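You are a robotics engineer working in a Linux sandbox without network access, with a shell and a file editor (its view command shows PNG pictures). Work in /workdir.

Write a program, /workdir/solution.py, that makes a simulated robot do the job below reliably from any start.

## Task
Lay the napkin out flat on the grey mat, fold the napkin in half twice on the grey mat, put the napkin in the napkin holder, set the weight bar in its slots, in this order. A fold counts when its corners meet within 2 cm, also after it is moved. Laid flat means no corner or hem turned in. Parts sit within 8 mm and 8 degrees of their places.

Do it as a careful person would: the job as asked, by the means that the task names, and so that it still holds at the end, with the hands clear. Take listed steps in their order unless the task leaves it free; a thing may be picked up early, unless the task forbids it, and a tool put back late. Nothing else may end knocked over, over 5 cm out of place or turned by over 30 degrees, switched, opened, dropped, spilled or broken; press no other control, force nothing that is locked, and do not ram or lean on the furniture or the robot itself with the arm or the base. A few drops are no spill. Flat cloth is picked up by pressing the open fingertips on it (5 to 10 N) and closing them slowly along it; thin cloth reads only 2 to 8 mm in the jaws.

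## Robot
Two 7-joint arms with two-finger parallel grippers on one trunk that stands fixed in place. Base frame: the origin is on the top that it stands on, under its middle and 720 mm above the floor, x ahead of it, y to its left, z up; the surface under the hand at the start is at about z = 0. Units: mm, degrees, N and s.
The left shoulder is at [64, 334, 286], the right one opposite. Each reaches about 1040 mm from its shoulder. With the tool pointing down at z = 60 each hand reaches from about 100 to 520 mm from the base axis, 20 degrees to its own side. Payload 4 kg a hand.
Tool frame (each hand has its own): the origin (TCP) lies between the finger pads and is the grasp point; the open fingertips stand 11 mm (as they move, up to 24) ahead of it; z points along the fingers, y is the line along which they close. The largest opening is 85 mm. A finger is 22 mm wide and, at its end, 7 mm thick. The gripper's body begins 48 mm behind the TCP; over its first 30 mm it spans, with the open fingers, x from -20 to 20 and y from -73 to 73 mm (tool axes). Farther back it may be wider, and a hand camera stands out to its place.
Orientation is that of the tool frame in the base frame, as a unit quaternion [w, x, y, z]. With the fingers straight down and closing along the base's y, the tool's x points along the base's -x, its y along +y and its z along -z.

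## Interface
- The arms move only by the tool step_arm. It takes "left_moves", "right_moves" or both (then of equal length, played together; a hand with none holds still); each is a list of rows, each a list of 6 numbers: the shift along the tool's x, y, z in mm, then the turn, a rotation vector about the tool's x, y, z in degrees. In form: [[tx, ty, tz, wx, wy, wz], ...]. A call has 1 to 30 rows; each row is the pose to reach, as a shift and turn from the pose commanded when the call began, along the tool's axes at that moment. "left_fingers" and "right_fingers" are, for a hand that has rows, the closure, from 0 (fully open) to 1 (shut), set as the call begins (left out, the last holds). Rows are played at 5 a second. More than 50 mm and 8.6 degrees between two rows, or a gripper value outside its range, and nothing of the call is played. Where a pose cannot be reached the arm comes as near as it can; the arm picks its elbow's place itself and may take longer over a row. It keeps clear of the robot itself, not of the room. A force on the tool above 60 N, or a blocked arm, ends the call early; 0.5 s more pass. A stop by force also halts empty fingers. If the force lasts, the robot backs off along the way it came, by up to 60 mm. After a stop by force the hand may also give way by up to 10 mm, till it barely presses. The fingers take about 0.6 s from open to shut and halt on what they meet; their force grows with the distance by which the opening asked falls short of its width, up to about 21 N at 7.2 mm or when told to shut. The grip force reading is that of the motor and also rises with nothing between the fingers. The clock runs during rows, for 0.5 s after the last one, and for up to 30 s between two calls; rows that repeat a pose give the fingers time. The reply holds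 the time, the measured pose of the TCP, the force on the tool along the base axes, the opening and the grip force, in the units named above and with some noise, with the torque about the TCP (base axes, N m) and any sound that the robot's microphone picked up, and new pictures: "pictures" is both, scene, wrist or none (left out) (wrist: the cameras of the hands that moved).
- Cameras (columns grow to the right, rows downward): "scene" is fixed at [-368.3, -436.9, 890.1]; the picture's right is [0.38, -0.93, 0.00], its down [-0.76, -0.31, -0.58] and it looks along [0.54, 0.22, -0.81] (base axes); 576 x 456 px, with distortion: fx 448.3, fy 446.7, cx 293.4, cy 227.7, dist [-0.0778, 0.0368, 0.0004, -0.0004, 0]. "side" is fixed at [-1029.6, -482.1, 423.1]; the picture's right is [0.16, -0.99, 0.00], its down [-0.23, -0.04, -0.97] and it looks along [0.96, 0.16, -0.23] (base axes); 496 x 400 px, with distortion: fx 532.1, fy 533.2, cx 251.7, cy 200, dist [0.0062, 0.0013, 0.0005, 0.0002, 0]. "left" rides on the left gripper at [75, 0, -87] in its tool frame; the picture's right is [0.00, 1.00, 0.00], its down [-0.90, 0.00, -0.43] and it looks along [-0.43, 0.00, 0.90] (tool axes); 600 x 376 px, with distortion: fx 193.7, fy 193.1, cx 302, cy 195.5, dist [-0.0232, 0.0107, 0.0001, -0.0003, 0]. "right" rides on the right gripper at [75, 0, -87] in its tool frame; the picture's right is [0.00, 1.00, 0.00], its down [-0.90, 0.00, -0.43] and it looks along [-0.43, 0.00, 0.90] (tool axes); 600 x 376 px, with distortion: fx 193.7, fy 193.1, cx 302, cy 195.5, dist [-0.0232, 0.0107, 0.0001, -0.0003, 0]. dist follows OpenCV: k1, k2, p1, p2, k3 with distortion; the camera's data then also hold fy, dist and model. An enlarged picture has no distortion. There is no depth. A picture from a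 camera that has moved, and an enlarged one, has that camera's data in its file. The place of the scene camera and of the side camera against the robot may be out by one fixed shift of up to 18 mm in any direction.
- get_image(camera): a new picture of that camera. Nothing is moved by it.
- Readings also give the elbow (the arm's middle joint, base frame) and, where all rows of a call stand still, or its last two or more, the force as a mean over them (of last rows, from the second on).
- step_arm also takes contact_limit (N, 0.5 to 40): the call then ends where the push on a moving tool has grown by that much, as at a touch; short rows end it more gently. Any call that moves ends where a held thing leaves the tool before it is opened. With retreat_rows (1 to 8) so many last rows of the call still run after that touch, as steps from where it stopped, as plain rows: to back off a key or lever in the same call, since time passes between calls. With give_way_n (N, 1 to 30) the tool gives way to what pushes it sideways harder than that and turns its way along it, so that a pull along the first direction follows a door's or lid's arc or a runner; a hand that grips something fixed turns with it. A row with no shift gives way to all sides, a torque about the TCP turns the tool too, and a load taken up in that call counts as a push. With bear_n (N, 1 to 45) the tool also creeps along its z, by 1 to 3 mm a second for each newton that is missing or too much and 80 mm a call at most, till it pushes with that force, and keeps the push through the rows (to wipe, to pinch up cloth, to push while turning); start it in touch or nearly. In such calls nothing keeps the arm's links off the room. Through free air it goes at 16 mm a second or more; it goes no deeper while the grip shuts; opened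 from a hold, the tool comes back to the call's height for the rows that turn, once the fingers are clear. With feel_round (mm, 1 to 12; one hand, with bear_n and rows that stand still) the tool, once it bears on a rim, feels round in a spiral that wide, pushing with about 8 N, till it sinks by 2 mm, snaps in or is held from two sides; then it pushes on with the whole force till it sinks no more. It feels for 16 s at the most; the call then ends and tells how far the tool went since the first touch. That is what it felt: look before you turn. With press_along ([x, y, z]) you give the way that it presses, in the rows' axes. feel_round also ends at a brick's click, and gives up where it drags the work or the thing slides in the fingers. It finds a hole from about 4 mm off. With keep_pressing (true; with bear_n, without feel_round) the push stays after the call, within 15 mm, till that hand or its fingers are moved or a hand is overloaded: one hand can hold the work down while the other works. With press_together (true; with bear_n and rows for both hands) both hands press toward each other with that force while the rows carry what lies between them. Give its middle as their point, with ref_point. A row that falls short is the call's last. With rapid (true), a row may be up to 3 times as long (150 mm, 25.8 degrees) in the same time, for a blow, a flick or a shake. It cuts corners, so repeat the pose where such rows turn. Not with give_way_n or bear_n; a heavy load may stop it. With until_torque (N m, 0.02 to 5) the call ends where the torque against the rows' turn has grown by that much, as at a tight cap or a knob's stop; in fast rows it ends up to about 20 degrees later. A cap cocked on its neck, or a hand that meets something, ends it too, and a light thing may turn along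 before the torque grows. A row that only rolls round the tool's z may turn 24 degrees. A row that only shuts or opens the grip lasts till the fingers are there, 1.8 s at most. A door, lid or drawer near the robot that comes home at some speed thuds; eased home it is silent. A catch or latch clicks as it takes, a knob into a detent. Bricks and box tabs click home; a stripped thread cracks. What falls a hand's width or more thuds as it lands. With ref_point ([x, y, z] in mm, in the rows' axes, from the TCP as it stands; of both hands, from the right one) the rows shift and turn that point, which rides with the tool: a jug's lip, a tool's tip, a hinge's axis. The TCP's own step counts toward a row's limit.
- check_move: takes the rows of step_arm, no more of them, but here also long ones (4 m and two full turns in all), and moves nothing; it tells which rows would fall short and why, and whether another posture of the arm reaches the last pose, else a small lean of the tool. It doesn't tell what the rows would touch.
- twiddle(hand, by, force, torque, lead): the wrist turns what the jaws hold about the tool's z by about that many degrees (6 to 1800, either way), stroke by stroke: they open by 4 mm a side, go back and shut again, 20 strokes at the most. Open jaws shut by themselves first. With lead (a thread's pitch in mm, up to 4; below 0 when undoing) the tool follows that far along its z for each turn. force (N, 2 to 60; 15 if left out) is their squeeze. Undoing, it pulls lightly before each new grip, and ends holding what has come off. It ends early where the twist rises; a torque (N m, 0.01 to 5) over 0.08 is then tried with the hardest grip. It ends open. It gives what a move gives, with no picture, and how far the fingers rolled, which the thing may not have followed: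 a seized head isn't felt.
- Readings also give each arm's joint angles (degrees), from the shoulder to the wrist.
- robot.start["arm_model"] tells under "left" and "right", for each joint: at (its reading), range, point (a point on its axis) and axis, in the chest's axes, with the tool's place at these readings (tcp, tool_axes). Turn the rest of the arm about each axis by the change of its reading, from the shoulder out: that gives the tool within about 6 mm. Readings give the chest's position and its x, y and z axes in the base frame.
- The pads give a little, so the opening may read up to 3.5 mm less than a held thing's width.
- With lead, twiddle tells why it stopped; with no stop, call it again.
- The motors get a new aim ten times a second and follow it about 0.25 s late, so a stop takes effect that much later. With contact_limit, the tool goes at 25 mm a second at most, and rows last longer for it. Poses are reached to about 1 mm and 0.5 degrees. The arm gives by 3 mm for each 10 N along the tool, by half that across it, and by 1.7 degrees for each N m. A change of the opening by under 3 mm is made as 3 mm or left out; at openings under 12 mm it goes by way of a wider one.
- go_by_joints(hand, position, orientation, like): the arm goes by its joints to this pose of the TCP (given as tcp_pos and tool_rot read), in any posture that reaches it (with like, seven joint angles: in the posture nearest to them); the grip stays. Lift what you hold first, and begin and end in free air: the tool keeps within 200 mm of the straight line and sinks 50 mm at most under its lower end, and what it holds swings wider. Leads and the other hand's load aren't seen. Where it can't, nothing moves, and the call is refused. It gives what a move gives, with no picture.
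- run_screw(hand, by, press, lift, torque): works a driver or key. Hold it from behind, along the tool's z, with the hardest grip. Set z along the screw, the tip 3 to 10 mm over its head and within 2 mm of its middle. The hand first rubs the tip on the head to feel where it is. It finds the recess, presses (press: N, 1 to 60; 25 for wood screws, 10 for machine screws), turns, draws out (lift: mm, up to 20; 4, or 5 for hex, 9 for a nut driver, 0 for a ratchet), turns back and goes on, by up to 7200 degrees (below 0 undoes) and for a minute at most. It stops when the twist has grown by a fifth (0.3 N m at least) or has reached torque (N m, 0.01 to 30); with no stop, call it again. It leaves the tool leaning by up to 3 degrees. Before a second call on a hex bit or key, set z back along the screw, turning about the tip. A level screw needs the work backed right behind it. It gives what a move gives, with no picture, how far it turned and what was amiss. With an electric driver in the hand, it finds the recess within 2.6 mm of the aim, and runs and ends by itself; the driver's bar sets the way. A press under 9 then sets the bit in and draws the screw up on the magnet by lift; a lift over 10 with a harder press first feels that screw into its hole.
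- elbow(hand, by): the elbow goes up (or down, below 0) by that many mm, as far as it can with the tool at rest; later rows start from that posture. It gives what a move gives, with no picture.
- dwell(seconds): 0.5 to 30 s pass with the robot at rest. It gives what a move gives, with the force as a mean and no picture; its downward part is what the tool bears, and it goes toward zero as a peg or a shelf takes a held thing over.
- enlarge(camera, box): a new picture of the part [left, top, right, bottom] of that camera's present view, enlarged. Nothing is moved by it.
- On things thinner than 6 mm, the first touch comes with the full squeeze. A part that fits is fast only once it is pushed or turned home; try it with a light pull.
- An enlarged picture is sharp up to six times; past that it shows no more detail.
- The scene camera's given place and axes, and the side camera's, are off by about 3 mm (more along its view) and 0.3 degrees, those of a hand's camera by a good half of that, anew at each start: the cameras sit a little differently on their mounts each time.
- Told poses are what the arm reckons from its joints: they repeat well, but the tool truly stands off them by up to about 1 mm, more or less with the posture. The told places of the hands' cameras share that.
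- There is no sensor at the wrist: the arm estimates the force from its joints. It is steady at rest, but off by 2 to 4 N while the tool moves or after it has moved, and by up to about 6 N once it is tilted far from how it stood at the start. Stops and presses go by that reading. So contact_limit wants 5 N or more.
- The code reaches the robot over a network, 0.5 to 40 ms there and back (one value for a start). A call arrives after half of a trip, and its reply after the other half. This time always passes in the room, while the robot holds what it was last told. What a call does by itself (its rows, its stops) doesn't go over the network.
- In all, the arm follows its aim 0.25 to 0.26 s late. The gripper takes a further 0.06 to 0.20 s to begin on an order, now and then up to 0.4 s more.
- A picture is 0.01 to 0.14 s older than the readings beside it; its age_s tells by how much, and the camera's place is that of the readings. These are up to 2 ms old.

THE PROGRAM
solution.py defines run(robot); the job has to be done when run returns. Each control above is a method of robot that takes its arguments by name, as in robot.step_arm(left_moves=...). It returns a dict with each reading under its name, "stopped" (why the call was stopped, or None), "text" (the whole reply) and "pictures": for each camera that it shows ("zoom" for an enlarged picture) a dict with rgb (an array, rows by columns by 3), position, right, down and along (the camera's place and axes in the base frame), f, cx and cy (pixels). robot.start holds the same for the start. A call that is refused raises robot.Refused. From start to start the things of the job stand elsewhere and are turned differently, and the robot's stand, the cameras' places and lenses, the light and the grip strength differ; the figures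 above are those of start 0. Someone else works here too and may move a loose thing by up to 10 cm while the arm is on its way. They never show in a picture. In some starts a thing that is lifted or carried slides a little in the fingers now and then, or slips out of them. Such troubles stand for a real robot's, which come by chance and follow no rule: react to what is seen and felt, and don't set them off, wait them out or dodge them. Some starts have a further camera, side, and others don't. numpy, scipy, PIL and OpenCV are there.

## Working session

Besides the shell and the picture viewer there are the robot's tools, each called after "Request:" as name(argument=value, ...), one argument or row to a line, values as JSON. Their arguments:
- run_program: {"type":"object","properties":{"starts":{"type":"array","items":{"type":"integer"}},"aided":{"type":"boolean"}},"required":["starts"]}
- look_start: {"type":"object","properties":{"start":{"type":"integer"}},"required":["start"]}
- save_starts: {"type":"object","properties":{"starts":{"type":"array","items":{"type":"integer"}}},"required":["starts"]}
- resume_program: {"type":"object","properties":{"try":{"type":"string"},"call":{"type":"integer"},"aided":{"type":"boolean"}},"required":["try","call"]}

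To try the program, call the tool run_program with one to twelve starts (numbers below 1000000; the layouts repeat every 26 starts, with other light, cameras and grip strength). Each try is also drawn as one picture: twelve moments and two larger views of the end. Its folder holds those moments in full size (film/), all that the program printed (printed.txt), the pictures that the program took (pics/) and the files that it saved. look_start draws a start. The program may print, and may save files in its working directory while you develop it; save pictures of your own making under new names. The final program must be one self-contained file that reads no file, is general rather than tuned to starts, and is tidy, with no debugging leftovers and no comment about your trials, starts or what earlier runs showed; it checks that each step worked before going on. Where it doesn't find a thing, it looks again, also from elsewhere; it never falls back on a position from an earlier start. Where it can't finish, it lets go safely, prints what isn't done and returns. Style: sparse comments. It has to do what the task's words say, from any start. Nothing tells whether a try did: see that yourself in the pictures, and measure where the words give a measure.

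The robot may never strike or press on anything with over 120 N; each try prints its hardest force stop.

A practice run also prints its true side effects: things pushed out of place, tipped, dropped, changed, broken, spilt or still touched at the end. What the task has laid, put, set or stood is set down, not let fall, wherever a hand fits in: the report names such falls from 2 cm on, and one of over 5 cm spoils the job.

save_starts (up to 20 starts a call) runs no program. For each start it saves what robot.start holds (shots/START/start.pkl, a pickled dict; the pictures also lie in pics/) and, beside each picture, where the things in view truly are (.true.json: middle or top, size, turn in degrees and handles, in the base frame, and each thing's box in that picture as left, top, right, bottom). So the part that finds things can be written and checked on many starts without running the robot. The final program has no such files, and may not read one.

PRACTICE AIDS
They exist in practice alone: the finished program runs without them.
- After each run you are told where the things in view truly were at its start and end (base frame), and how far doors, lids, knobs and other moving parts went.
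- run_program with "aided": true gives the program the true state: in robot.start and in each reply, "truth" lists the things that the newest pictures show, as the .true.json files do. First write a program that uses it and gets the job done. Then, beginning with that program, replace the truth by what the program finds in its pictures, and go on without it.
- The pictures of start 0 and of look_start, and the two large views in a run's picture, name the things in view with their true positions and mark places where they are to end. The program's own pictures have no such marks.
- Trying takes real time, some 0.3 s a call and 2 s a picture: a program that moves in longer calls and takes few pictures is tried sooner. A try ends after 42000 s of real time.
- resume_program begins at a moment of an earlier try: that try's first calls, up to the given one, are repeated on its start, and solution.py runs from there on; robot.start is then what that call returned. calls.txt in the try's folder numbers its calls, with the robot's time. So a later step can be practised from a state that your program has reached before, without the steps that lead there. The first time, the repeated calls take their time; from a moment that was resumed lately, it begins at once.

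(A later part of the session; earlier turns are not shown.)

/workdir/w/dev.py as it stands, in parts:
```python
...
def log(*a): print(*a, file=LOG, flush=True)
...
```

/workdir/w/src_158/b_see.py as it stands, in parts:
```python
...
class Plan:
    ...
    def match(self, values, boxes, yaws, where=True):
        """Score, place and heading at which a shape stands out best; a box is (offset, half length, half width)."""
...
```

```bash
cd /workdir && cut -c1-260 runs/226_start233/log.txt | head -150
```

```text
init:1           t199.6 r350 l[380,-9,396] F[2,0,0] w85.2 r[419,-520,250] F[0,0,-1] w84.8 E[146,267,693][155,-390,691] | [[395,76,2],[403,-298,6],[416,-289,1],[401,84,1]] 0.52 16.0
      J [39, 15, -2, 70, -8, 88, 49] [-30, 16, -2, 94, 1, 70, -62]
clear_hands:1    t200.4 r351 l[380,-9,396] F[2,0,0] w85.2 r[419,-520,250] F[0,0,-1] w84.8 E[146,267,693][155,-390,691] | [[395,76,2],[403,-298,6],[416,-289,1],[401,84,1]] 0.52 16.0
      J [39, 15, -2, 70, -8, 88, 49] [-30, 16, -2, 94, 1, 70, -62]
swing right [-29.5, 15.5, -2.0, 94.5, 0.7, 70.1, -62.5] 201.1
swing left [39.0, 14.6, -1.5, 70.1, -8.5, 87.5, 49.2] 201.9
   SEEN area 0.506 no dep -7.0 corners [[212, 67], [230, -311], [413, -286], [398, 80]] len [378.0, 185.0, 366.0, 186.0] sides [385.0, 180.0, 386.0, 188.0] square [[213, 70], [231, -314], [410, -299], [400, 86]]
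   TRUE folds 1 open 0.52 top 16.0 mid [314.0, -112.0, 2.0] d03 10 d12 17 spread 382.0 [[395,76,2],[403,-298,6],[416,-289,1],[401,84,1]]
take_short_:7    t203.9 r354 l[329,-101,120] F[0,0,1] w70.4 r[421,-399,150] F[-1,0,-1] w70.0 E[203,130,627][181,-384,685] | [[395,76,2],[403,-298,6],[416,-289,1],[401,84,1]] 0.52 16.0
      J [56, 36, -4, 88, 2, 56, 30] [-22, 18, -13, 112, 5, 50, -39]
take_short_:9    t206.4 r356 l[233,-244,75] F[0,-1,-1] w64.3 r[308,-361,59] F[0,-2,0] w64.0 E[166,26,556][128,-664,533] | [[395,76,2],[403,-298,6],[416,-289,1],[401,84,1]] 0.52 16.0
      J [72, 50, -3, 68, 2, 62, 14] [-77, 55, -44, 120, 0, 49, 39]
   EDGE [ 244. -264.] -178 [ 229.8 -264.4]
pinch_fold:2     t207.4 r357 l[237,-265,36] F[0,1,1] w31.2 r[308,-361,59] F[0,-2,0] w64.0 E[172,2,524][129,-663,533] | [[395,76,2],[403,-298,6],[416,-289,1],[401,84,1]] 0.52 16.0
      J [72, 56, -3, 64, 2, 60, 13] [-77, 55, -44, 120, 0, 49, 39]
press:2          t208.3 r358 l[236,-264,3] F[0,-1,0] w31.2 r[308,-361,59] F[0,-2,0] w64.0 E[158,-10,513][129,-664,533] | [[395,76,2],[403,-298,6],[416,-289,1],[401,84,1]] 0.52 16.0
      J [75, 57, -1, 67, 4, 55, 10] [-77, 55, -44, 120, 0, 49, 39]
press:2          t209.2 r361 l[236,-264,0] F[1,3,9] w31.6 r[308,-361,59] F[0,-2,0] w64.0 E[160,-11,511][129,-663,533] | [[395,76,2],[403,-298,6],[416,-289,1],[401,84,1]] 0.52 16.0
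      J [75, 58, -1, 67, 4, 55, 10] [-77, 55, -44, 120, 0, 49, 39]
pinch:1          t210.3 r367 l[236,-265,0] F[0,2,8] w1.6 r[308,-361,59] F[0,-2,0] w64.0 E[157,-12,511][129,-664,533] | [[395,73,2],[395,-304,3],[404,-297,1],[401,81,1]] 0.51 16.0
      J [75, 58, 0, 67, 5, 55, 10] [-77, 55, -44, 120, 0, 49, 39]
  P take_short_hem second_fold left -3.08 -3.00 8.6 1.6
take_short_:6    t212.1 r375 l[240,-262,51] F[2,0,0] w1.6 r[308,-361,59] F[0,-2,0] w64.0 E[189,63,585][129,-664,533] | [[395,68,2],[389,-308,2],[398,-303,1],[401,75,1]] 0.5 75.0
      J [65, 45, -8, 89, 0, 29, 17] [-77, 55, -44, 120, 0, 49, 39]
take_short_:3    t213.3 r380 l[240,-262,50] F[2,0,0] w1.6 r[262,-312,32] F[-1,-2,0] w64.0 E[188,63,584][133,-675,515] | [[395,68,2],[389,-308,2],[398,-303,1],[401,75,1]] 0.5 75.0
      J [65, 45, -8, 89, 0, 29, 17] [-77, 58, -42, 132, 2, 35, 40]
take_short_:3    t214.5 r385 l[240,-258,47] F[1,5,-4] w1.6 r[262,-269,34] F[0,-5,3] w65.6 E[189,62,583][162,-671,510] | [[395,68,2],[385,-309,2],[394,-303,1],[401,75,1]] 0.5 71.0
      J [65, 45, -8, 89, 0, 29, 17] [-72, 58, -43, 137, 0, 26, 37]
take_short_:3    t215.6 r390 l[239,-266,31] F[2,4,1] w1.6 r[293,-266,23] F[-3,-6,0] w44.4 E[182,33,558][192,-669,498] | [[395,68,2],[389,-306,4],[400,-300,1],[401,75,1]] 0.5 52.0
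      J [69, 50, -5, 80, 2, 40, 15] [-68, 60, -43, 133, -2, 26, 36]
take_short_:2    t216.5 r394 l[230,-266,13] F[1,1,0] w1.6 r[294,-272,18] F[1,0,0] w24.4 E[170,-7,513][190,-672,494] | [[395,68,2],[388,-307,2],[396,-303,1],[401,74,1]] 0.51 29.0
      J [73, 57, -3, 65, 3, 58, 12] [-68, 61, -42, 132, -1, 27, 36]
take_short_:1    t217.8 r400 l[230,-266,13] F[0,1,0] w1.6 r[293,-281,10] F[0,-1,4] w2.0 E[170,-6,514][186,-678,486] | [[395,68,2],[387,-307,3],[393,-304,1],[401,74,1]] 0.51 29.0
      J [73, 57, -3, 65, 3, 58, 12] [-69, 62, -41, 131, 0, 28, 37]
take_short_:1    t218.9 r403 l[230,-266,13] F[0,0,0] w39.6 r[293,-281,10] F[0,-1,4] w2.0 E[170,-6,514][186,-678,486] | [[395,68,2],[387,-307,3],[393,-304,1],[401,74,1]] 0.52 26.0
      J [73, 57, -3, 65, 3, 58, 12] [-69, 62, -41, 131, 0, 28, 37]
take_short_:14   t222.3 r413 l[225,-212,125] F[0,0,1] w63.6 r[293,-281,10] F[0,-1,4] w2.0 E[181,69,593][186,-678,486] | [[395,68,2],[387,-307,3],[393,-304,1],[401,74,1]] 0.52 26.0
      J [66, 44, -21, 76, 24, 64, 86] [-69, 62, -41, 131, 0, 28, 37]
take_short_:8    t224.4 r423 l[224,-212,124] F[1,0,0] w63.6 r[294,-246,58] F[-1,0,-1] w2.0 E[181,68,592][285,-295,640] | [[395,68,2],[381,-282,49],[387,-282,44],[401,74,1]] 0.45 96.0
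      J [66, 44, -21, 76, 24, 64, 85] [10, 33, -13, 119, 8, 51, -27]
take_short_:4    t226.2 r430 l[222,-241,87] F[0,1,-1] w63.6 r[293,-246,58] F[0,0,-1] w2.0 E[146,31,569][285,-294,640] | [[395,68,2],[381,-281,49],[387,-281,44],[401,74,1]] 0.45 96.0
      J [75, 48, -7, 72, 15, 61, 91] [10, 33, -13, 119, 8, 51, -28]
    TEXT left hand out of reach, approached as far as the arm can: row 3 (row 3: the arm would meet the other arm; short by 9.0 mm and 0.0 degrees)
   LETGO an arm could not reach its place
rise:1           t228.3 r439 l[222,-241,88] F[1,1,0] w63.6 r[293,-246,31] F[0,0,-1] w2.0 E[146,31,569][315,-306,620] | [[395,68,2],[374,-291,33],[379,-290,36],[401,74,1]] 0.47 74.0
      J [75, 48, -7, 72, 15, 61, 91] [7, 38, -19, 120, 14, 48, -34]
let_go:1         t229.4 r443 l[222,-241,88] F[1,2,0] w63.6 r[293,-246,31] F[0,0,-1] w50.4 E[146,31,569][315,-307,620] | [[395,68,2],[377,-309,7],[383,-305,8],[401,74,1]] 0.51 37.0
      J [75, 48, -7, 72, 15, 61, 91] [6, 38, -19, 120, 14, 47, -34]
clear_hands:3    t230.5 r446 l[222,-241,130] F[1,0,0] w85.2 r[294,-246,130] F[1,0,0] w85.2 E[144,45,584][235,-326,669] | [[395,68,2],[379,-309,3],[387,-305,2],[401,74,1]] 0.51 16.0
      J [75, 45, -8, 69, 15, 66, 92] [3, 25, -22, 115, 8, 64, -29]
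clear_hands:5    t232.2 r447 l[222,-241,130] F[0,0,0] w85.2 r[345,-447,189] F[-1,1,-2] w85.2 E[144,45,584][203,-393,677] | [[395,68,2],[379,-309,3],[387,-305,2],[401,74,1]] 0.51 16.0
      J [75, 45, -8, 68, 15, 66, 92] [-22, 22, -15, 104, 16, 76, 1]
swing right [-28.7, 15.5, -0.8, 94.4, 0.2, 70.2, -62.1] 236.2
clear_hands:1    t236.9 r450 l[222,-241,130] F[1,0,0] w85.2 r[420,-520,250] F[0,0,-1] w85.2 E[144,45,584][156,-389,691] | [[395,68,2],[379,-309,3],[387,-305,2],[401,74,1]] 0.51 16.0
      J [75, 45, -8, 68, 15, 66, 92] [-29, 16, -1, 94, 0, 70, -62]
swing right [-28.7, 15.5, -0.8, 94.4, 0.3, 70.2, -62.1] 237.6
swing left [37.9, 14.6, -2.8, 70.1, -8.4, 87.5, 49.3] 240.6
   SEEN area 0.507 no dep -6.2 corners [[212, 66], [206, -310], [386, -300], [401, 64]] len [375.0, 180.0, 365.0, 189.0] sides [378.0, 179.0, 388.0, 189.0] square [[212, 69], [203, -309], [383, -310], [401, 77]]
   TRUE folds 1 open 0.51 top 16.0 mid [304.0, -118.0, 2.0] d03 9 d12 9 spread 383.6 [[395,68,2],[379,-309,3],[387,-305,2],[401,74,1]]
take_short_:7    t243.4 r454 l[332,-101,121] F[1,1,1] w70.4 r[421,-400,149] F[0,-1,-1] w70.4 E[203,128,626][180,-382,686] | [[395,68,2],[379,-309,3],[387,-305,2],[401,74,1]] 0.51 16.0
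      J [56, 36, -3, 87, 2, 57, 31] [-21, 18, -12, 112, 5, 50, -39]
take_short_:9    t245.7 r456 l[212,-239,74] F[2,0,0] w64.3 r[276,-360,60] F[1,-1,0] w64.3 E[156,28,563][83,-669,535] | [[395,68,2],[379,-309,3],[387,-305,2],[401,74,1]] 0.51 16.0
      J [73, 49, -3, 71, 3, 60, 15] [-85, 54, -46, 126, 3, 45, 38]
   EDGE [ 220. -259.] 178 [ 205.5 -258.9]
pinch_fold:2     t246.7 r457 l[211,-259,34] F[1,1,0] w31.2 r[277,-360,60] F[1,-2,0] w64.3 E[159,4,533][85,-668,536] | [[395,68,2],[379,-309,3],[387,-305,2],[401,74,1]] 0.51 16.0
      J [74, 54, -3, 68, 3, 58, 15] [-85, 54, -46, 126, 2, 45, 38]
press:2          t247.6 r458 l[213,-259,3] F[2,1,0] w31.2 r[277,-360,60] F[1,-2,0] w64.3 E[147,-8,520][84,-668,536] | [[395,68,2],[379,-309,3],[387,-305,2],[401,74,1]] 0.51 16.0
      J [76, 56, -1, 70, 5, 54, 12] [-85, 54, -46, 126, 2, 45, 38]
press:2          t248.5 r460 l[213,-259,-1] F[1,0,3] w31.2 r[277,-360,60] F[1,-2,0] w64.3 E[148,-10,518][84,-668,536] | [[395,68,2],[379,-309,3],[387,-305,2],[401,74,1]] 0.51 16.0
      J [76, 56, -1, 70, 5, 53, 12] [-85, 54, -46, 126, 2, 45, 38]
press:2          t249.4 r463 l[213,-259,-1] F[1,3,8] w31.6 r[277,-360,60] F[1,-2,0] w64.3 E[149,-10,518][84,-668,536] | [[395,68,2],[379,-309,3],[387,-305,2],[401,74,1]] 0.51 16.0
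      J [76, 57, -1, 70, 5, 53, 12] [-85, 54, -46, 126, 2, 45, 38]
pinch:1          t250.6 r469 l[214,-261,0] F[1,0,9] w1.6 r[277,-360,60] F[1,-2,0] w64.3 E[148,-10,518][84,-668,536] | [[396,63,2],[371,-313,1],[377,-310,1],[402,68,1]] 0.51 16.0
      J [76, 56, -1, 70, 5, 53, 12] [-85, 54, -46, 126, 2, 45, 38]
  P take_short_hem second_fold left -2.84 -3.00 8.3 1.6
take_short_:5    t252.2 r476 l[215,-257,49] F[2,0,0] w1.6 r[277,-360,60] F[1,-2,0] w64.3 E[185,65,588][85,-668,536] | [[396,58,2],[362,-318,1],[368,-315,1],[403,62,1]] 0.5 76.0
      J [66, 44, -9, 92, 0, 28, 20] [-85, 54, -46, 126, 2, 45, 38]
take_short_:3    t253.3 r480 l[214,-257,50] F[0,0,-1] w1.6 r[235,-309,32] F[1,-3,0] w64.3 E[184,65,588][91,-684,511] | [[396,58,2],[362,-318,1],[368,-315,1],[403,62,1]] 0.5 76.0
      J [66, 44, -9, 92, 0, 28, 20] [-84, 58, -42, 137, 5, 30, 39]
take_short_:3    t254.4 r484 l[213,-254,46] F[0,3,-4] w1.6 r[237,-265,34] F[1,-7,5] w66.0 E[185,64,587][131,-682,505] | [[396,58,2],[360,-318,1],[366,-315,1],[403,62,1]] 0.5 72.0
      J [66, 44, -9, 92, 0, 28, 20] [-78, 59, -43, 143, 3, 20, 36]
take_short_:3    t256.3 r492 l[212,-263,31] F[1,1,1] w1.6 r[269,-265,22] F[1,-2,0] w44.0 E[169,33,563][162,-682,493] | [[396,57,2],[368,-316,1],[374,-313,1],[403,62,1]] 0.5 50.0
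      J [71, 49, -6, 82, 2, 39, 16] [-73, 61, -43, 139, 2, 20, 34]
take_short_:2    t257.2 r495 l[208,-259,12] F[1,1,0] w1.6 r[269,-272,18] F[1,0,0] w24.0 E[161,-3,522][155,-688,486] | [[396,57,2],[365,-316,1],[371,-313,1],[403,62,1]] 0.5 29.0
      J [74, 56, -4, 68, 3, 56, 14] [-74, 62, -43, 138, 3, 21, 35]
take_short_:1    t258.5 r500 l[208,-259,12] F[1,1,0] w1.6 r[268,-280,9] F[0,-1,1] w2.0 E[161,-3,523][156,-689,483] | [[396,57,2],[363,-316,1],[368,-313,1],[403,62,1]] 0.5 28.0
      J [74, 56, -4, 69, 3, 56, 14] [-74, 63, -41, 137, 4, 22, 35]
take_short_:1    t259.6 r505 l[208,-259,12] F[1,1,1] w39.6 r[268,-280,9] F[0,-1,1] w2.0 E[161,-3,523][156,-689,483] | [[396,57,2],[363,-316,1],[368,-314,1],[403,62,1]] 0.51 28.0
      J [74, 56, -4, 69, 3, 56, 14] [-74, 63, -41, 137, 4, 22, 35]
take_short_:14   t262.9 r518 l[204,-205,125] F[1,0,2] w64.8 r[268,-280,9] F[0,-2,1] w2.0 E[173,75,601][155,-689,483] | [[396,57,2],[363,-316,1],[368,-314,1],[403,62,1]] 0.51 28.0
      J [67, 42, -22, 79, 26, 62, 86] [-74, 63, -41, 137, 4, 22, 35]
take_short_:8    t265.2 r529 l[204,-205,125] F[0,0,2] w64.8 r[271,-246,60] F[0,0,-1] w2.0 E[173,75,601][274,-303,647] | [[396,57,2],[360,-287,54],[372,-228,37],[403,62,1]] 0.45 104.0
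      J [67, 42, -22, 79, 26, 62, 86] [9, 31, -14, 123, 6, 49, -30]
take_short_:4    t266.5 r535 l[221,-247,73] F[-1,0,0] w64.8 r[271,-246,60] F[0,0,-1] w2.0 E[186,30,552][274,-303,647] | [[396,57,2],[359,-288,54],[373,-232,39],[403,62,1]] 0.45 103.0
      J [68, 51, -21, 71, 27, 62, 87] [9, 31, -14, 123, 6, 49, -30]
take_short_:1    t267.9 r542 l[221,-247,73] F[0,2,0] w2.0 r[270,-246,60] F[0,0,-1] w2.0 E[186,30,553][274,-303,647] | [[396,57,2],[359,-288,54],[373,-232,39],[403,62,1]] 0.45 102.0
      J [68, 51, -21, 71, 27, 62, 87] [9, 31, -14, 123, 6, 49, -30]
take_short_:8    t270.0 r551 l[208,-272,24] F[0,-4,0] w2.0 r[268,-278,13] F[3,1,6] w2.0 E[188,-34,454][166,-679,496] | [[396,56,2],[358,-317,5],[362,-315,6],[402,60,1]] 0.49 54.0
      J [72, 67, -22, 45, 24, 81, 95] [-72, 61, -40, 137, -1, 23, 38]
    TEXT left hand out of reach, approached as far as the arm can: row 8 (row 8: the arm would meet the robot's body; short by 10.0 mm and 2.0 degrees)
take_short_:1    t271.2 r557 l[210,-272,26] F[0,0,0] w2.0 r[269,-277,13] F[1,-3,0] w14.0 E[193,-31,457][153,-689,485] | [[396,56,2],[359,-317,1],[363,-315,1],[402,60,1]] 0.49 56.0
      J [71, 66, -22, 46, 24, 80, 94] [-74, 62, -41, 138, 0, 21, 40]
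  S corner seen [ 363.6 -316.3] true [[359,-317,1],[363,-315,1]]
take_short_:8    t273.5 r568 l[211,-272,26] F[1,0,0] w2.0 r[354,-280,13] F[0,-2,1] w14.0 E[193,-31,457][213,-666,488] | [[396,56,2],[369,-303,25],[368,-304,27],[402,60,1]] 0.49 56.0
      J [71, 66, -22, 46, 24, 80, 94] [-64, 62, -43, 125, -5, 29, 34]
take_short_:1    t274.8 r573 l[210,-272,27] F[1,0,0] w2.0 r[353,-284,9] F[0,-2,1] w2.0 E[193,-31,457][209,-672,481] | [[396,56,2],[368,-303,26],[367,-305,28],[402,60,1]] 0.49 56.0
      J [71, 66, -22, 46, 24, 80, 94] [-65, 63, -43, 124, -4, 29, 35]
second_fold:10   t275.6 r576 l[211,-272,27] F[0,1,1] w2.0 r[352,-282,24] F[0,-2,0] w2.0 E[193,-32,454][213,-646,518] | [[396,56,2],[367,-300,42],[367,-301,44],[402,60,1]] 0.49 57.0
      J [71, 67, -22, 45, 23, 81, 95] [-63, 57, -43, 126, -6, 28, 32]
    TEXT left hand out of reach, approached as far as the arm can: row 1 (row 1: the arm would meet the robot's body; short by 5.0 mm and 1.0 degrees)
   LETGO an arm could not reach its place
rise:1           t276.4 r580 l[211,-272,31] F[2,0,1] w2.0 r[353,-282,31] F[0,-2,0] w2.0 E[192,-31,456][210,-643,524] | [[396,56,2],[368,-300,48],[367,-301,51],[402,60,1]] 0.49 61.0
      J [71, 66, -22, 45, 23, 82, 95] [-63, 56, -44, 126, -6, 29, 32]
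let_go:1         t277.9 r585 l[211,-272,32] F[1,0,1] w50.4 r[353,-282,30] F[0,-2,0] w50.4 E[192,-31,457][210,-644,523] | [[396,56,2],[361,-310,24],[364,-310,25],[402,60,1]] 0.51 27.0
      J [71, 66, -22, 45, 23, 82, 95] [-63, 56, -44, 126, -6, 29, 32]
clear_hands:3    t279.0 r587 l[211,-272,84] F[1,0,0] w85.2 r[353,-283,97] F[0,-2,0] w85.2 E[187,-23,476][167,-614,578] | [[396,56,2],[365,-316,1],[366,-316,1],[402,60,1]] 0.52 16.0
      J [71, 64, -23, 41, 23, 88, 96] [-68, 47, -51, 126, -9, 38, 28]
    TEXT left hand out of reach, approached as far as the arm can: row 2 (row 2: the arm would meet the other arm; short by 12.0 mm and 0.0 degrees)
clear_hands:2    t279.7 r588 l[211,-272,84] F[1,0,1] w85.2 r[353,-283,113] F[0,-2,0] w85.2 E[187,-23,476][157,-605,590] | [[396,56,2],[365,-316,1],[366,-316,1],[402,60,1]] 0.52 16.0
      J [71, 64, -23, 41, 23, 88, 96] [-69, 44, -53, 125, -10, 41, 27]
    TEXT left hand out of reach, approached as far as the arm can: row 1 (row 1: the arm would meet the other arm; short by 23.0 mm and 0.0 degrees)
   LETGO an arm could not reach its place
clear_hands:2    t280.5 r589 l[211,-272,84] F[1,0,0] w85.2 r[353,-283,122] F[1,-4,-1] w85.2 E[187,-23,476][151,-599,596] | [[396,56,2],[365,-316,1],[366,-316,1],[402,60,1]] 0.52 16.0
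      J [71, 64, -23, 41, 23, 88, 96] [-70, 43, -54, 125, -11, 42, 27]
    TEXT left hand out of reach, approached as far as the arm can: row 1 (row 1: the arm would meet the other arm; short by 23.0 mm and 0.0 degrees)
clear_hands:2    t281.2 r589 l[211,-272,84] F[1,0,1] w85.2 r[353,-283,126] F[1,-2,0] w85.2 E[187,-23,476][149,-597,599] | [[396,56,2],[365,-316,1],[366,-316,1],[402,60,1]] 0.52 16.0
      J [71, 64, -23, 41, 23, 88, 96] [-70, 43, -54, 125, -11, 43, 27]
    TEXT left hand out of reach, approached as far as the arm can: row 1 (row 1: the arm would meet the other arm; short by 23.0 mm and 0.0 degrees)
   LETGO an arm could not reach its place
clear_hands:2    t282.0 r590 l[211,-272,84] F[1,0,0] w85.2 r[353,-282,128] F[1,-3,0] w85.2 E[187,-23,476][148,-596,600] | [[396,56,2],[365,-316,1],[366,-316,1],[402,60,1]] 0.52 16.0
      J [71, 64, -23, 41, 23, 88, 96] [-70, 42, -54, 124, -11, 43, 27]
    TEXT left hand out of reach, approached as far as the arm can: row 1 (row 1: the arm would meet the other arm; short by 23.0 mm and 0.0 degrees)
clear_hands:2    t282.7 r590 l[211,-272,84] F[1,0,1] w85.2 r[353,-283,129] F[0,-2,-1] w85.2 E[187,-23,476][147,-596,600] | [[396,56,2],[365,-316,1],[366,-316,1],[402,60,1]] 0.52 16.0
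      J [71, 64, -23, 41, 23, 88, 96] [-70, 42, -54, 124, -11, 44, 27]
    TEXT left hand out of reach, approached as far as the arm can: row 1 (row 1: the arm would meet the other arm; short by 23.0 mm and 0.0 degrees)
   LETGO an arm could not reach its place
clear_hands:2    t283.5 r591 l[211,-272,84] F[1,0,0] w85.2 r[353,-282,129] F[0,-2,0] w85.2 E[187,-23,476][147,-596,600] | [[396,56,2],[365,-316,1],[366,-316,1],[402,60,1]] 0.52 16.0
      J [71, 64, -23, 41, 23, 88, 96] [-70, 42, -54, 124, -11, 44, 27]
    TEXT left hand out of reach, approached as far as the arm can: row 1 (row 1: the arm would meet the other arm; short by 23.0 mm and 0.0 degrees)
clear_hands:2    t284.2 r592 l[211,-272,84] F[1,0,0] w85.2 r[353,-283,130] F[0,-1,0] w85.2 E[187,-23,476][146,-595,601] | [[396,56,2],[365,-316,1],[366,-316,1],[402,60,1]] 0.52 16.0
      J [71, 64, -23, 41, 23, 88, 96] [-70, 42, -54, 124, -11, 44, 27]
    TEXT left hand out of reach, approached as far as the arm can: row 1 (row 1: the arm would meet the other arm; short by 23.0 mm and 0.0 degrees)
   LETGO an arm could not reach its place
clear_hands:2    t285.0 r593 l[211,-272,84] F[1,0,0] w85.2 r[353,-283,130] F[0,-1,0] w85.2 E[187,-23,476][147,-595,601] | [[396,56,2],[365,-316,1],[366,-316,1],[402,60,1]] 0.52 16.0
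      J [71, 64, -23, 41, 23, 88, 96] [-70, 42, -54, 124, -11, 44, 27]
    TEXT left hand out of reach, approached as far as the arm can: row 1 (row 1: the arm would meet the other arm; short by 23.0 mm and 0.0 degrees)
clear_hands:2    t285.7 r593 l[211,-272,84] F[1,0,1] w85.2 r[353,-283,130] F[0,-1,0] w85.2 E[187,-23,476][147,-595,601] | [[396,56,2],[365,-316,1],[366,-316,1],[402,60,1]] 0.52 16.0
      J [71, 64, -23, 41, 23, 88, 96] [-70, 42, -54, 124, -11, 44, 27]
    TEXT left hand out of reach, approached as far as the arm can: row 1 (row 1: the arm would meet the other arm; short by 23.0 mm and 0.0 degrees)
   LETGO an arm could not reach its place
```

```bash
cd /workdir && for d in $(ls -d runs/1[7-9]?_* runs/2??_*); do if [ -f $d/log.txt ]; then grep -B1 'short by' $d/log.txt | grep -v '^--' | grep -v clear_hands | head -4 | cut -c1-150 | sed "s|^|$(basename $d) |"; fi; done | head -70; grep -n "MAT =" src/b_see.py
```

```text
173_start77 run:8            t258.3 r25 l[235,-50,81] F[0,-1,2] w64.3 r[307,-201,76] F[1,-1,0] w64.0 | [[409,64,1],[406,60,8],[408,64,6],[415,65,1]] 0.26 32.0
173_start77     TEXT right hand out of reach, approached as far as the arm can: row 7 (row 7: joint 4 at its end (1 is at the shoulder); short by 18.0 mm and 4.0 
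181_start97 press:4          t2094.8 r5261 l[373,128,2] F[2,1,8] w2.0 r[434,51,17] F[1,-2,2] w44.8 | [[561,33,1],[409,116,0],[161,138,1],[403,13,9]] 0.37 38.0
181_start97     TEXT right hand out of reach, approached as far as the arm can: row 4 (row 4: the arm would meet the other arm; short by 18.0 mm and 0.0 degrees)
181_start97 shake_out:15     t2109.8 r5346 l[364,100,46] F[1,1,2] w2.0 r[419,26,29] F[1,-2,2] w2.0 | [[561,34,1],[393,107,1],[173,122,1],[407,-5,9]] 0.35 65.0
181_start97     TEXT right hand out of reach, approached as far as the arm can: row 2 (row 2: the arm would meet the other arm; short by 23.0 mm and 0.0 degrees)
186_start129 hover:13         t286.2 r673 l[178,40,173] F[1,0,0] w0.0 r[199,-348,141] F[-1,0,-1] w0.0 | [[51,96,2],[37,-274,1],[410,-277,1],[418,94,2]] 0.97 7.0
186_start129     TEXT right hand out of reach, approached as far as the arm can: row 9 (row 9: the arm would meet the robot's body; short by 29.0 mm and 6.0 degree
187_start136 drag:9           t119.1 r274 l[96,58,5] F[3,2,7] w0.0 r[65,-252,7] F[2,-2,7] w0.0 | [[58,94,1],[22,-277,1],[394,-306,1],[429,67,3]] 0.98 6.0
187_start136     TEXT right hand out of reach, approached as far as the arm can: row 9 (row 9: joint 4, 7 at its end (1 is at the shoulder); short by 3.0 mm and 0.
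187_start137 drag:9           t135.7 r307 l[96,58,5] F[2,-1,8] w0.0 r[70,-252,6] F[7,-1,14] w0.0 | [[54,92,1],[33,-281,1],[406,-297,1],[427,78,4]] 0.98 6.0
187_start137     TEXT right hand out of reach, approached as far as the arm can: row 9 (row 9: joint 4, 7 at its end (1 is at the shoulder); short by 5.0 mm and 0.
187_start138 drag:10          t121.2 r289 l[95,59,5] F[2,0,8] w0.0 r[66,-253,7] F[1,-2,11] w0.0 | [[57,91,1],[24,-278,1],[395,-305,1],[429,69,2]] 0.98 6.0
187_start138     TEXT right hand out of reach, approached as far as the arm can: row 10 (row 10: joint 4, 7 at its end (1 is at the shoulder); short by 4.0 mm and 
187_start141 drag:9           t120.2 r279 l[96,58,6] F[1,-1,8] w0.0 r[66,-252,7] F[0,2,7] w0.0 | [[63,92,1],[34,-280,1],[404,-305,1],[436,70,3]] 0.98 6.0
187_start141     TEXT right hand out of reach, approached as far as the arm can: row 9 (row 9: joint 4, 7 at its end (1 is at the shoulder); short by 5.0 mm and 0.
187_start143 drag:10          t122.6 r313 l[96,59,5] F[3,-1,7] w0.0 r[65,-253,6] F[0,-1,7] w0.0 | [[58,91,1],[30,-284,1],[400,-307,1],[431,67,1]] 0.98 10.0
187_start143     TEXT right hand out of reach, approached as far as the arm can: row 10 (row 10: joint 4, 7 at its end (1 is at the shoulder); short by 4.0 mm and 
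191_start145 drag:9           t117.9 r261 l[96,58,5] F[5,2,11] w0.0 r[67,-253,6] F[2,0,6] w0.0 | [[60,92,1],[32,-282,1],[404,-303,1],[433,71,3]] 0.98 6.0
191_start145     TEXT right hand out of reach, approached as far as the arm can: row 9 (row 9: joint 4, 7 at its end (1 is at the shoulder); short by 5.0 mm and 0.
191_start147 drag:10          t140.2 r310 l[96,58,5] F[2,-1,12] w0.0 r[64,-252,6] F[1,-3,8] w0.0 | [[61,88,1],[27,-280,1],[399,-310,1],[435,63,3]] 0.98 6.0
191_start147     TEXT right hand out of reach, approached as far as the arm can: row 10 (row 10: joint 4, 7 at its end (1 is at the shoulder); short by 3.0 mm and 
191_start148 drag:10          t137.2 r277 l[97,58,6] F[4,-2,11] w0.0 r[68,-254,6] F[2,-5,11] w0.0 | [[59,88,1],[33,-283,1],[403,-307,1],[431,69,4]] 0.98 9.0
191_start148     TEXT right hand out of reach, approached as far as the arm can: row 10 (row 10: joint 4, 7 at its end (1 is at the shoulder); short by 5.0 mm and 
191_start150 drag:10          t119.4 r272 l[96,58,5] F[4,-1,10] w0.0 r[67,-252,6] F[2,-2,7] w0.0 | [[57,91,1],[29,-279,1],[401,-304,1],[431,71,2]] 0.97 6.0
191_start150     TEXT right hand out of reach, approached as far as the arm can: row 10 (row 10: joint 4, 7 at its end (1 is at the shoulder); short by 5.0 mm and 
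191_start151 drag:10          t148.9 r332 l[96,58,5] F[5,0,11] w0.0 r[66,-253,7] F[2,-1,8] w0.0 | [[56,89,1],[24,-278,1],[397,-307,1],[429,69,3]] 0.98 8.0
191_start151     TEXT right hand out of reach, approached as far as the arm can: row 10 (row 10: joint 4, 7 at its end (1 is at the shoulder); short by 5.0 mm and 
191_start152 drag:10          t124.1 r273 l[95,58,6] F[4,0,5] w0.0 r[66,-253,6] F[3,-2,9] w0.0 | [[56,89,1],[30,-284,1],[401,-305,1],[429,70,3]] 0.98 9.0
191_start152     TEXT right hand out of reach, approached as far as the arm can: row 10 (row 10: joint 4, 7 at its end (1 is at the shoulder); short by 4.0 mm and 
191_start154 drag:10          t120.5 r277 l[96,59,6] F[2,-2,8] w0.0 r[65,-253,6] F[2,-2,8] w0.0 | [[59,96,1],[25,-275,1],[397,-305,1],[432,69,4]] 0.98 5.0
191_start154     TEXT right hand out of reach, approached as far as the arm can: row 10 (row 10: joint 4, 7 at its end (1 is at the shoulder); short by 3.0 mm and 
197_start120 drag:10          t121.3 r286 l[96,58,5] F[3,1,8] w0.0 r[67,-253,6] F[6,-2,12] w0.0 | [[57,92,1],[31,-283,1],[401,-304,1],[429,71,3]] 0.98 7.0
197_start120     TEXT right hand out of reach, approached as far as the arm can: row 10 (row 10: joint 4, 7 at its end (1 is at the shoulder); short by 3.0 mm and 
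197_start157 drag:9           t753.0 r2491 l[96,58,5] F[6,0,7] w0.0 r[69,-254,6] F[4,-2,10] w0.0 | [[57,98,1],[29,-272,1],[339,-302,1],[398,60,1]] 0.94 17.0
197_start157     TEXT right hand out of reach, approached as far as the arm can: row 9 (row 9: joint 4, 7 at its end (1 is at the shoulder); short by 6.0 mm and 0.
197_start157 drag:10          t910.9 r2884 l[95,58,5] F[3,0,10] w0.0 r[66,-254,7] F[1,-1,9] w0.0 | [[52,99,1],[71,-263,1],[340,-339,1],[413,27,1]] 0.9 19.0
197_start157     TEXT right hand out of reach, approached as far as the arm can: row 10 (row 10: joint 4, 7 at its end (1 is at the shoulder); short by 4.0 mm and 
197_start161 drag:10          t119.3 r294 l[97,58,6] F[3,-1,7] w0.0 r[65,-254,7] F[1,0,13] w0.0 | [[57,90,1],[26,-279,1],[399,-304,1],[430,70,3]] 0.98 6.0
197_start161     TEXT right hand out of reach, approached as far as the arm can: row 10 (row 10: joint 4, 7 at its end (1 is at the shoulder); short by 4.0 mm and 
197_start91 drag:10          t140.0 r338 l[96,59,5] F[1,-1,5] w0.0 r[66,-254,6] F[4,0,12] w0.0 | [[59,89,1],[30,-284,1],[401,-304,1],[432,67,1]] 0.97 8.0
197_start91     TEXT right hand out of reach, approached as far as the arm can: row 10 (row 10: joint 4, 7 at its end (1 is at the shoulder); short by 4.0 mm and 
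209_start171 drag:10          t169.9 r247 l[97,58,6] F[1,0,11] w0.0 r[68,-252,6] F[4,-1,12] w0.0 | [[59,89,1],[30,-278,1],[402,-308,1],[432,69,3]] 0.99 10.0
209_start171     TEXT right hand out of reach, approached as far as the arm can: row 10 (row 10: joint 4, 7 at its end (1 is at the shoulder); short by 6.0 mm and 
209_start172 drag:10          t120.1 r205 l[96,57,5] F[6,-1,14] w0.0 r[67,-252,6] F[3,-1,6] w0.0 | [[54,90,1],[25,-279,1],[397,-307,1],[427,69,3]] 0.99 6.0
209_start172     TEXT right hand out of reach, approached as far as the arm can: row 10 (row 10: joint 4, 7 at its end (1 is at the shoulder); short by 5.0 mm and 
209_start172 drag:9           t265.9 r502 l[96,58,5] F[4,-1,8] w0.0 r[66,-253,6] F[2,-2,8] w0.0 | [[56,90,1],[24,-280,1],[397,-305,1],[426,65,1]] 0.99 7.0
209_start172     TEXT right hand out of reach, approached as far as the arm can: row 9 (row 9: joint 4, 7 at its end (1 is at the shoulder); short by 4.0 mm and 0.
209_start174 drag:10          t122.6 r212 l[96,58,5] F[2,0,8] w0.0 r[67,-253,6] F[5,0,9] w0.0 | [[58,90,1],[30,-283,1],[403,-304,1],[430,71,4]] 0.98 7.0
209_start174     TEXT right hand out of reach, approached as far as the arm can: row 10 (row 10: joint 4, 7 at its end (1 is at the shoulder); short by 5.0 mm and 
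209_start176 drag:10          t164.2 r238 l[96,59,5] F[1,0,6] w0.0 r[68,-253,6] F[4,-4,15] w0.0 | [[57,90,1],[28,-281,1],[401,-301,1],[429,72,3]] 0.97 6.0
209_start176     TEXT right hand out of reach, approached as far as the arm can: row 10 (row 10: joint 4, 7 at its end (1 is at the shoulder); short by 4.0 mm and 
209_start178 drag:10          t144.1 r231 l[96,58,5] F[4,0,8] w0.0 r[66,-253,7] F[4,-2,9] w0.0 | [[59,94,1],[26,-278,1],[398,-305,1],[432,69,3]] 0.98 6.0
209_start178     TEXT right hand out of reach, approached as far as the arm can: row 10 (row 10: joint 4, 7 at its end (1 is at the shoulder); short by 4.0 mm and 
209_start180 drag:10          t118.5 r208 l[96,58,6] F[5,2,11] w0.0 r[66,-252,7] F[-1,-2,6] w0.0 | [[57,88,1],[28,-277,1],[399,-303,1],[429,73,1]] 0.97 6.0
209_start180     TEXT right hand out of reach, approached as far as the arm can: row 10 (row 10: joint 4, 7 at its end (1 is at the shoulder); short by 4.0 mm and 
216_start177 drag:10          t124.9 r197 l[96,58,5] F[4,-2,12] w0.0 r[66,-252,7] F[3,-2,11] w0.0 | [[58,92,1],[27,-279,1],[398,-304,1],[430,70,3]] 0.98 7.0
216_start177     TEXT right hand out of reach, approached as far as the arm can: row 10 (row 10: joint 4, 7 at its end (1 is at the shoulder); short by 4.0 mm and 
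216_start182 drag:10          t120.5 r187 l[96,58,5] F[4,0,7] w0.0 r[66,-252,6] F[4,-4,8] w0.0 | [[57,90,1],[32,-285,1],[402,-302,1],[429,71,3]] 0.98 10.0
216_start182     TEXT right hand out of reach, approached as far as the arm can: row 10 (row 10: joint 4, 7 at its end (1 is at the shoulder); short by 4.0 mm and 
216_start183 drag:10          t122.0 r185 l[96,58,5] F[1,-2,5] w0.0 r[66,-253,7] F[2,0,9] w0.0 | [[58,94,1],[26,-278,1],[398,-303,1],[430,70,4]] 0.98 6.0
216_start183     TEXT right hand out of reach, approached as far as the arm can: row 10 (row 10: joint 4, 7 at its end (1 is at the shoulder); short by 3.0 mm and 
216_start186 drag:10          t118.4 r184 l[96,59,6] F[0,0,7] w0.0 r[66,-253,6] F[3,1,10] w0.0 | [[57,89,1],[26,-280,1],[398,-301,1],[428,70,3]] 0.97 6.0
216_start186     TEXT right hand out of reach, approached as far as the arm can: row 10 (row 10: joint 4, 7 at its end (1 is at the shoulder); short by 4.0 mm and 
216_start189 drag:9           t142.1 r197 l[95,58,6] F[3,0,3] w0.0 r[67,-253,7] F[2,1,4] w0.0 | [[58,95,1],[26,-278,1],[399,-307,1],[433,67,3]] 0.99 5.0
216_start189     TEXT right hand out of reach, approached as far as the arm can: row 9 (row 9: joint 4, 7 at its end (1 is at the shoulder); short by 5.0 mm and 0.
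216_start190 drag:10          t141.0 r207 l[96,59,5] F[3,-2,11] w0.0 r[68,-252,6] F[6,-1,10] w0.0 | [[56,90,1],[34,-284,1],[403,-301,1],[429,73,1]] 0.99 8.0
216_start190     TEXT right hand out of reach, approached as far as the arm can: row 10 (row 10: joint 4, 7 at its end (1 is at the shoulder); short by 4.0 mm and 
216_start191 drag:10          t117.7 r183 l[96,59,5] F[4,-2,11] w0.0 r[67,-253,7] F[3,-1,14] w0.0 | [[64,88,1],[35,-279,1],[405,-308,1],[437,69,4]] 0.99 6.0
216_start191     TEXT right hand out of reach, approached as far as the arm can: row 10 (row 10: joint 4, 7 at its end (1 is at the shoulder); short by 5.0 mm and 
```

```bash
cd /workdir && python3 - <<'E'
import glob,re
rows=[]
for f in sorted(glob.glob('runs/*/log.txt')):
    n=int(f.split('/')[1].split('_')[0])
    if n<175: continue
    L=open(f).read().split('\n')
    for i,l in enumerate(L):
        if l.startswith('take_short_:7') or l.startswith('take_short_:6'):
            s=[x for x in L[max(0,i-4):i] if 'SEEN' in x]
            if s: rows.append((f.split('/')[1], s[-1].split('square')[1]))
seen=set()
for r in rows:
    if r[1] not in seen: seen.add(r[1]); print(*r)
E
```

```text
181_start83  [[223, 73], [224, -310], [407, -301], [408, 86]]
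181_start88  [[223, 74], [229, -312], [412, -298], [409, 84]]
181_start89  [[220, 70], [230, -309], [410, -298], [406, 84]]
181_start89  [[221, 71], [212, -310], [396, -306], [408, 76]]
181_start90  [[224, 74], [224, -305], [408, -296], [407, 80]]
181_start91  [[222, 76], [230, -307], [411, -297], [407, 86]]
181_start91  [[208, 103], [225, -279], [402, -280], [390, 86]]
181_start92  [[223, 75], [231, -307], [413, -295], [410, 88]]
181_start93  [[220, 75], [227, -306], [409, -294], [406, 84]]
181_start94  [[233, 77], [237, -310], [423, -295], [418, 68]]
181_start95  [[227, 75], [230, -309], [411, -300], [413, 83]]
181_start96  [[231, 72], [233, -311], [415, -300], [414, 78]]
181_start97  [[231, 73], [231, -311], [413, -301], [416, 81]]
181_start98  [[231, 73], [226, -304], [409, -298], [415, 82]]
182_start91  [[222, 75], [231, -308], [412, -297], [408, 87]]
183_start91  [[222, 75], [230, -307], [412, -296], [408, 87]]
183_start91  [[222, 76], [213, -304], [389, -304], [408, 78]]
185_start112  [[237, 68], [240, -308], [421, -299], [421, 82]]
185_start113  [[217, 76], [227, -306], [408, -294], [404, 85]]
185_start114  [[223, 75], [232, -308], [415, -295], [410, 91]]
185_start115  [[231, 78], [248, -306], [428, -288], [414, 93]]
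185_start116  [[229, 77], [230, -306], [410, -297], [413, 83]]
185_start117  [[231, 72], [248, -313], [426, -298], [416, 90]]
185_start117  [[242, 78], [250, -307], [426, -295], [415, 91]]
185_start118  [[227, 77], [229, -305], [410, -297], [414, 83]]
185_start119  [[225, 72], [235, -310], [419, -300], [410, 83]]
185_start120  [[224, 76], [232, -305], [411, -294], [409, 88]]
185_start120  [[224, 75], [221, -305], [400, -301], [409, 79]]
185_start121  [[244, 77], [254, -307], [436, -293], [429, 89]]
185_start122  [[231, 71], [236, -312], [419, -300], [411, 83]]
185_start123  [[227, 75], [233, -308], [414, -298], [411, 83]]
186_start124  [[219, 75], [232, -311], [415, -301], [409, 89]]
186_start124  [[238, 88], [235, -301], [422, -303], [421, 81]]
186_start124  [[237, 86], [220, -300], [404, -314], [423, 73]]
186_start125  [[228, 70], [238, -310], [421, -299], [411, 85]]
186_start126  [[233, 74], [230, -310], [414, -300], [415, 83]]
186_start127  [[241, 74], [246, -309], [430, -296], [426, 87]]
186_start128  [[235, 74], [231, -307], [412, -299], [419, 78]]
186_start129  [[247, 75], [246, -307], [419, -302], [425, 79]]
186_start130  [[234, 73], [240, -308], [425, -298], [416, 88]]
186_start131  [[232, 74], [229, -310], [413, -302], [405, 83]]
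186_start132  [[239, 72], [236, -309], [415, -299], [421, 79]]
186_start133  [[230, 74], [228, -309], [410, -301], [402, 68]]
186_start134  [[213, 76], [231, -307], [412, -294], [400, 93]]
186_start135  [[238, 73], [250, -305], [431, -291], [421, 87]]
186_start135  [[220, 93], [220, -290], [408, -293], [404, 88]]
187_start136  [[228, 68], [226, -314], [408, -304], [410, 74]]
187_start137  [[226, 68], [238, -310], [417, -299], [410, 83]]
187_start138  [[220, 71], [226, -312], [409, -301], [406, 80]]
187_start139  [[228, 72], [229, -312], [411, -300], [410, 79]]
187_start140  [[218, 72], [220, -313], [406, -304], [407, 81]]
187_start141  [[207, 70], [218, -313], [399, -301], [394, 80]]
187_start142  [[221, 69], [226, -314], [409, -302], [407, 81]]
187_start143  [[214, 71], [229, -312], [409, -300], [400, 83]]
191_start144  [[217, 74], [218, -309], [401, -299], [404, 81]]
191_start145  [[211, 72], [233, -311], [416, -281], [398, 74]]
191_start145  [[212, 68], [215, -315], [398, -306], [396, 81]]
191_start146  [[224, 69], [228, -315], [411, -302], [409, 81]]
191_start147  [[238, 74], [244, -312], [425, -298], [421, 84]]
191_start148  [[213, 72], [230, -311], [412, -296], [400, 88]]
191_start149  [[232, 70], [233, -314], [415, -306], [416, 81]]
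191_start150  [[218, 70], [231, -311], [410, -298], [404, 83]]
191_start151  [[222, 71], [229, -312], [410, -300], [406, 84]]
191_start152  [[216, 68], [233, -312], [413, -299], [402, 87]]
191_start152  [[215, 68], [231, -313], [408, -302], [400, 82]]
191_start153  [[225, 68], [221, -309], [404, -303], [409, 79]]
191_start154  [[222, 66], [226, -318], [408, -305], [408, 75]]
191_start155  [[226, 68], [241, -311], [421, -300], [407, 70]]
197_start113  [[213, 70], [226, -312], [407, -298], [398, 85]]
197_start117  [[229, 64], [236, -318], [419, -305], [403, 77]]
197_start120  [[214, 71], [223, -311], [406, -298], [402, 80]]
197_start145  [[217, 74], [228, -310], [410, -298], [401, 86]]
197_start152  [[219, 72], [228, -313], [409, -301], [406, 83]]
197_start155  [[224, 67], [228, -312], [413, -301], [410, 81]]
197_start157  [[238, 63], [231, -323], [417, -313], [409, 65]]
197_start161  [[223, 68], [232, -311], [412, -299], [410, 86]]
197_start168  [[220, 71], [222, -315], [406, -304], [392, 76]]
197_start169  [[222, 70], [226, -314], [408, -300], [407, 79]]
197_start89  [[222, 71], [231, -310], [410, -298], [407, 83]]
197_start91  [[210, 71], [224, -313], [409, -299], [398, 83]]
209_start170  [[211, 69], [227, -314], [410, -302], [397, 85]]
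209_start171  [[219, 69], [228, -313], [408, -300], [404, 81]]
209_start172  [[224, 70], [230, -314], [414, -304], [410, 82]]
209_start173  [[227, 69], [236, -317], [418, -302], [414, 78]]
209_start174  [[219, 71], [230, -311], [411, -298], [403, 82]]
209_start175  [[217, 68], [229, -313], [409, -301], [399, 80]]
209_start176  [[223, 69], [228, -310], [411, -303], [406, 83]]
209_start177  [[224, 68], [223, -309], [406, -304], [407, 80]]
209_start178  [[216, 69], [226, -313], [410, -288], [404, 68]]
209_start179  [[223, 58], [233, -316], [416, -304], [402, 76]]
209_start180  [[225, 72], [234, -313], [416, -303], [410, 87]]
209_start181  [[222, 68], [222, -312], [406, -306], [409, 79]]
216_start177  [[222, 68], [229, -311], [409, -303], [407, 81]]
216_start182  [[214, 66], [234, -309], [415, -295], [397, 85]]
216_start183  [[223, 68], [229, -312], [408, -303], [398, 79]]
216_start184  [[227, 71], [243, -317], [420, -300], [414, 80]]
216_start185  [[230, 72], [233, -312], [415, -301], [413, 81]]
216_start186  [[221, 65], [227, -312], [410, -304], [403, 76]]
216_start187  [[220, 69], [228, -313], [409, -302], [405, 81]]
216_start188  [[232, 67], [237, -314], [415, -305], [415, 79]]
216_start189  [[224, 68], [232, -311], [415, -300], [408, 80]]
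216_start190  [[219, 70], [236, -311], [413, -298], [407, 84]]
216_start191  [[210, 68], [223, -313], [406, -301], [395, 84]]
216_start192  [[237, 70], [250, -313], [430, -301], [423, 84]]
220_start210  [[220, 72], [223, -314], [399, -300], [409, 81]]
220_start210  [[220, 72], [219, -307], [393, -307], [410, 79]]
224_start210  [[225, 74], [236, -315], [418, -299], [413, 82]]
224_start217  [[232, 70], [235, -313], [416, -303], [415, 79]]
224_start218  [[225, 69], [235, -315], [418, -300], [411, 80]]
224_start219  [[226, 69], [231, -313], [412, -301], [411, 77]]
224_start220  [[218, 70], [229, -311], [408, -300], [406, 83]]
224_start221  [[231, 72], [234, -307], [416, -296], [412, 82]]
224_start222  [[233, 68], [238, -320], [421, -305], [420, 77]]
224_start223  [[235, 68], [245, -314], [424, -301], [420, 80]]
224_start224  [[214, 66], [230, -313], [412, -303], [400, 84]]
224_start225  [[231, 72], [230, -313], [413, -302], [417, 79]]
224_start226  [[216, 70], [231, -314], [413, -298], [405, 83]]
224_start227  [[228, 74], [238, -314], [419, -303], [416, 83]]
226_start233  [[213, 70], [231, -314], [410, -299], [400, 86]]
226_start233  [[212, 69], [203, -309], [383, -310], [401, 77]]
```

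```bash
cd /workdir && python3 - <<'E'
import glob,re
from collections import Counter
tot=0
for f in sorted(glob.glob('runs/*/log.txt')):
    n=int(f.split('/')[1].split('_')[0])
    if n<181: continue
    L=open(f).read().split('\n'); last=''
    for i,l in enumerate(L):
        if re.match(r'\w+:\d+ ',l): last=l
        if 'short by' in l and (last.startswith('take_short') or last.startswith('second') or last.startswith('pinch_fold')):
            print(f.split('/')[1], re.sub(r' F\[.*?\]| r\d+ |  +',' ',last.split('|')[0])[:90], l.split('(',1)[1][:80])
E
```

```text
226_start233 take_short_:4 t226.2 l[222,-241,87]  w63.6 r[293,-246,58]  w2.0 E[146,31,569][285,-294,640 row 3: the arm would meet the other arm; short by 9.0 mm and 0.0 degrees)
226_start233 take_short_:8 t270.0 l[208,-272,24]  w2.0 r[268,-278,13]  w2.0 E[188,-34,454][166,-679,496 row 8: the arm would meet the robot's body; short by 10.0 mm and 2.0 degrees)
226_start233 second_fold:10 t275.6 l[211,-272,27]  w2.0 r[352,-282,24]  w2.0 E[193,-32,454][213,-646,51 row 1: the arm would meet the robot's body; short by 5.0 mm and 1.0 degrees)
```

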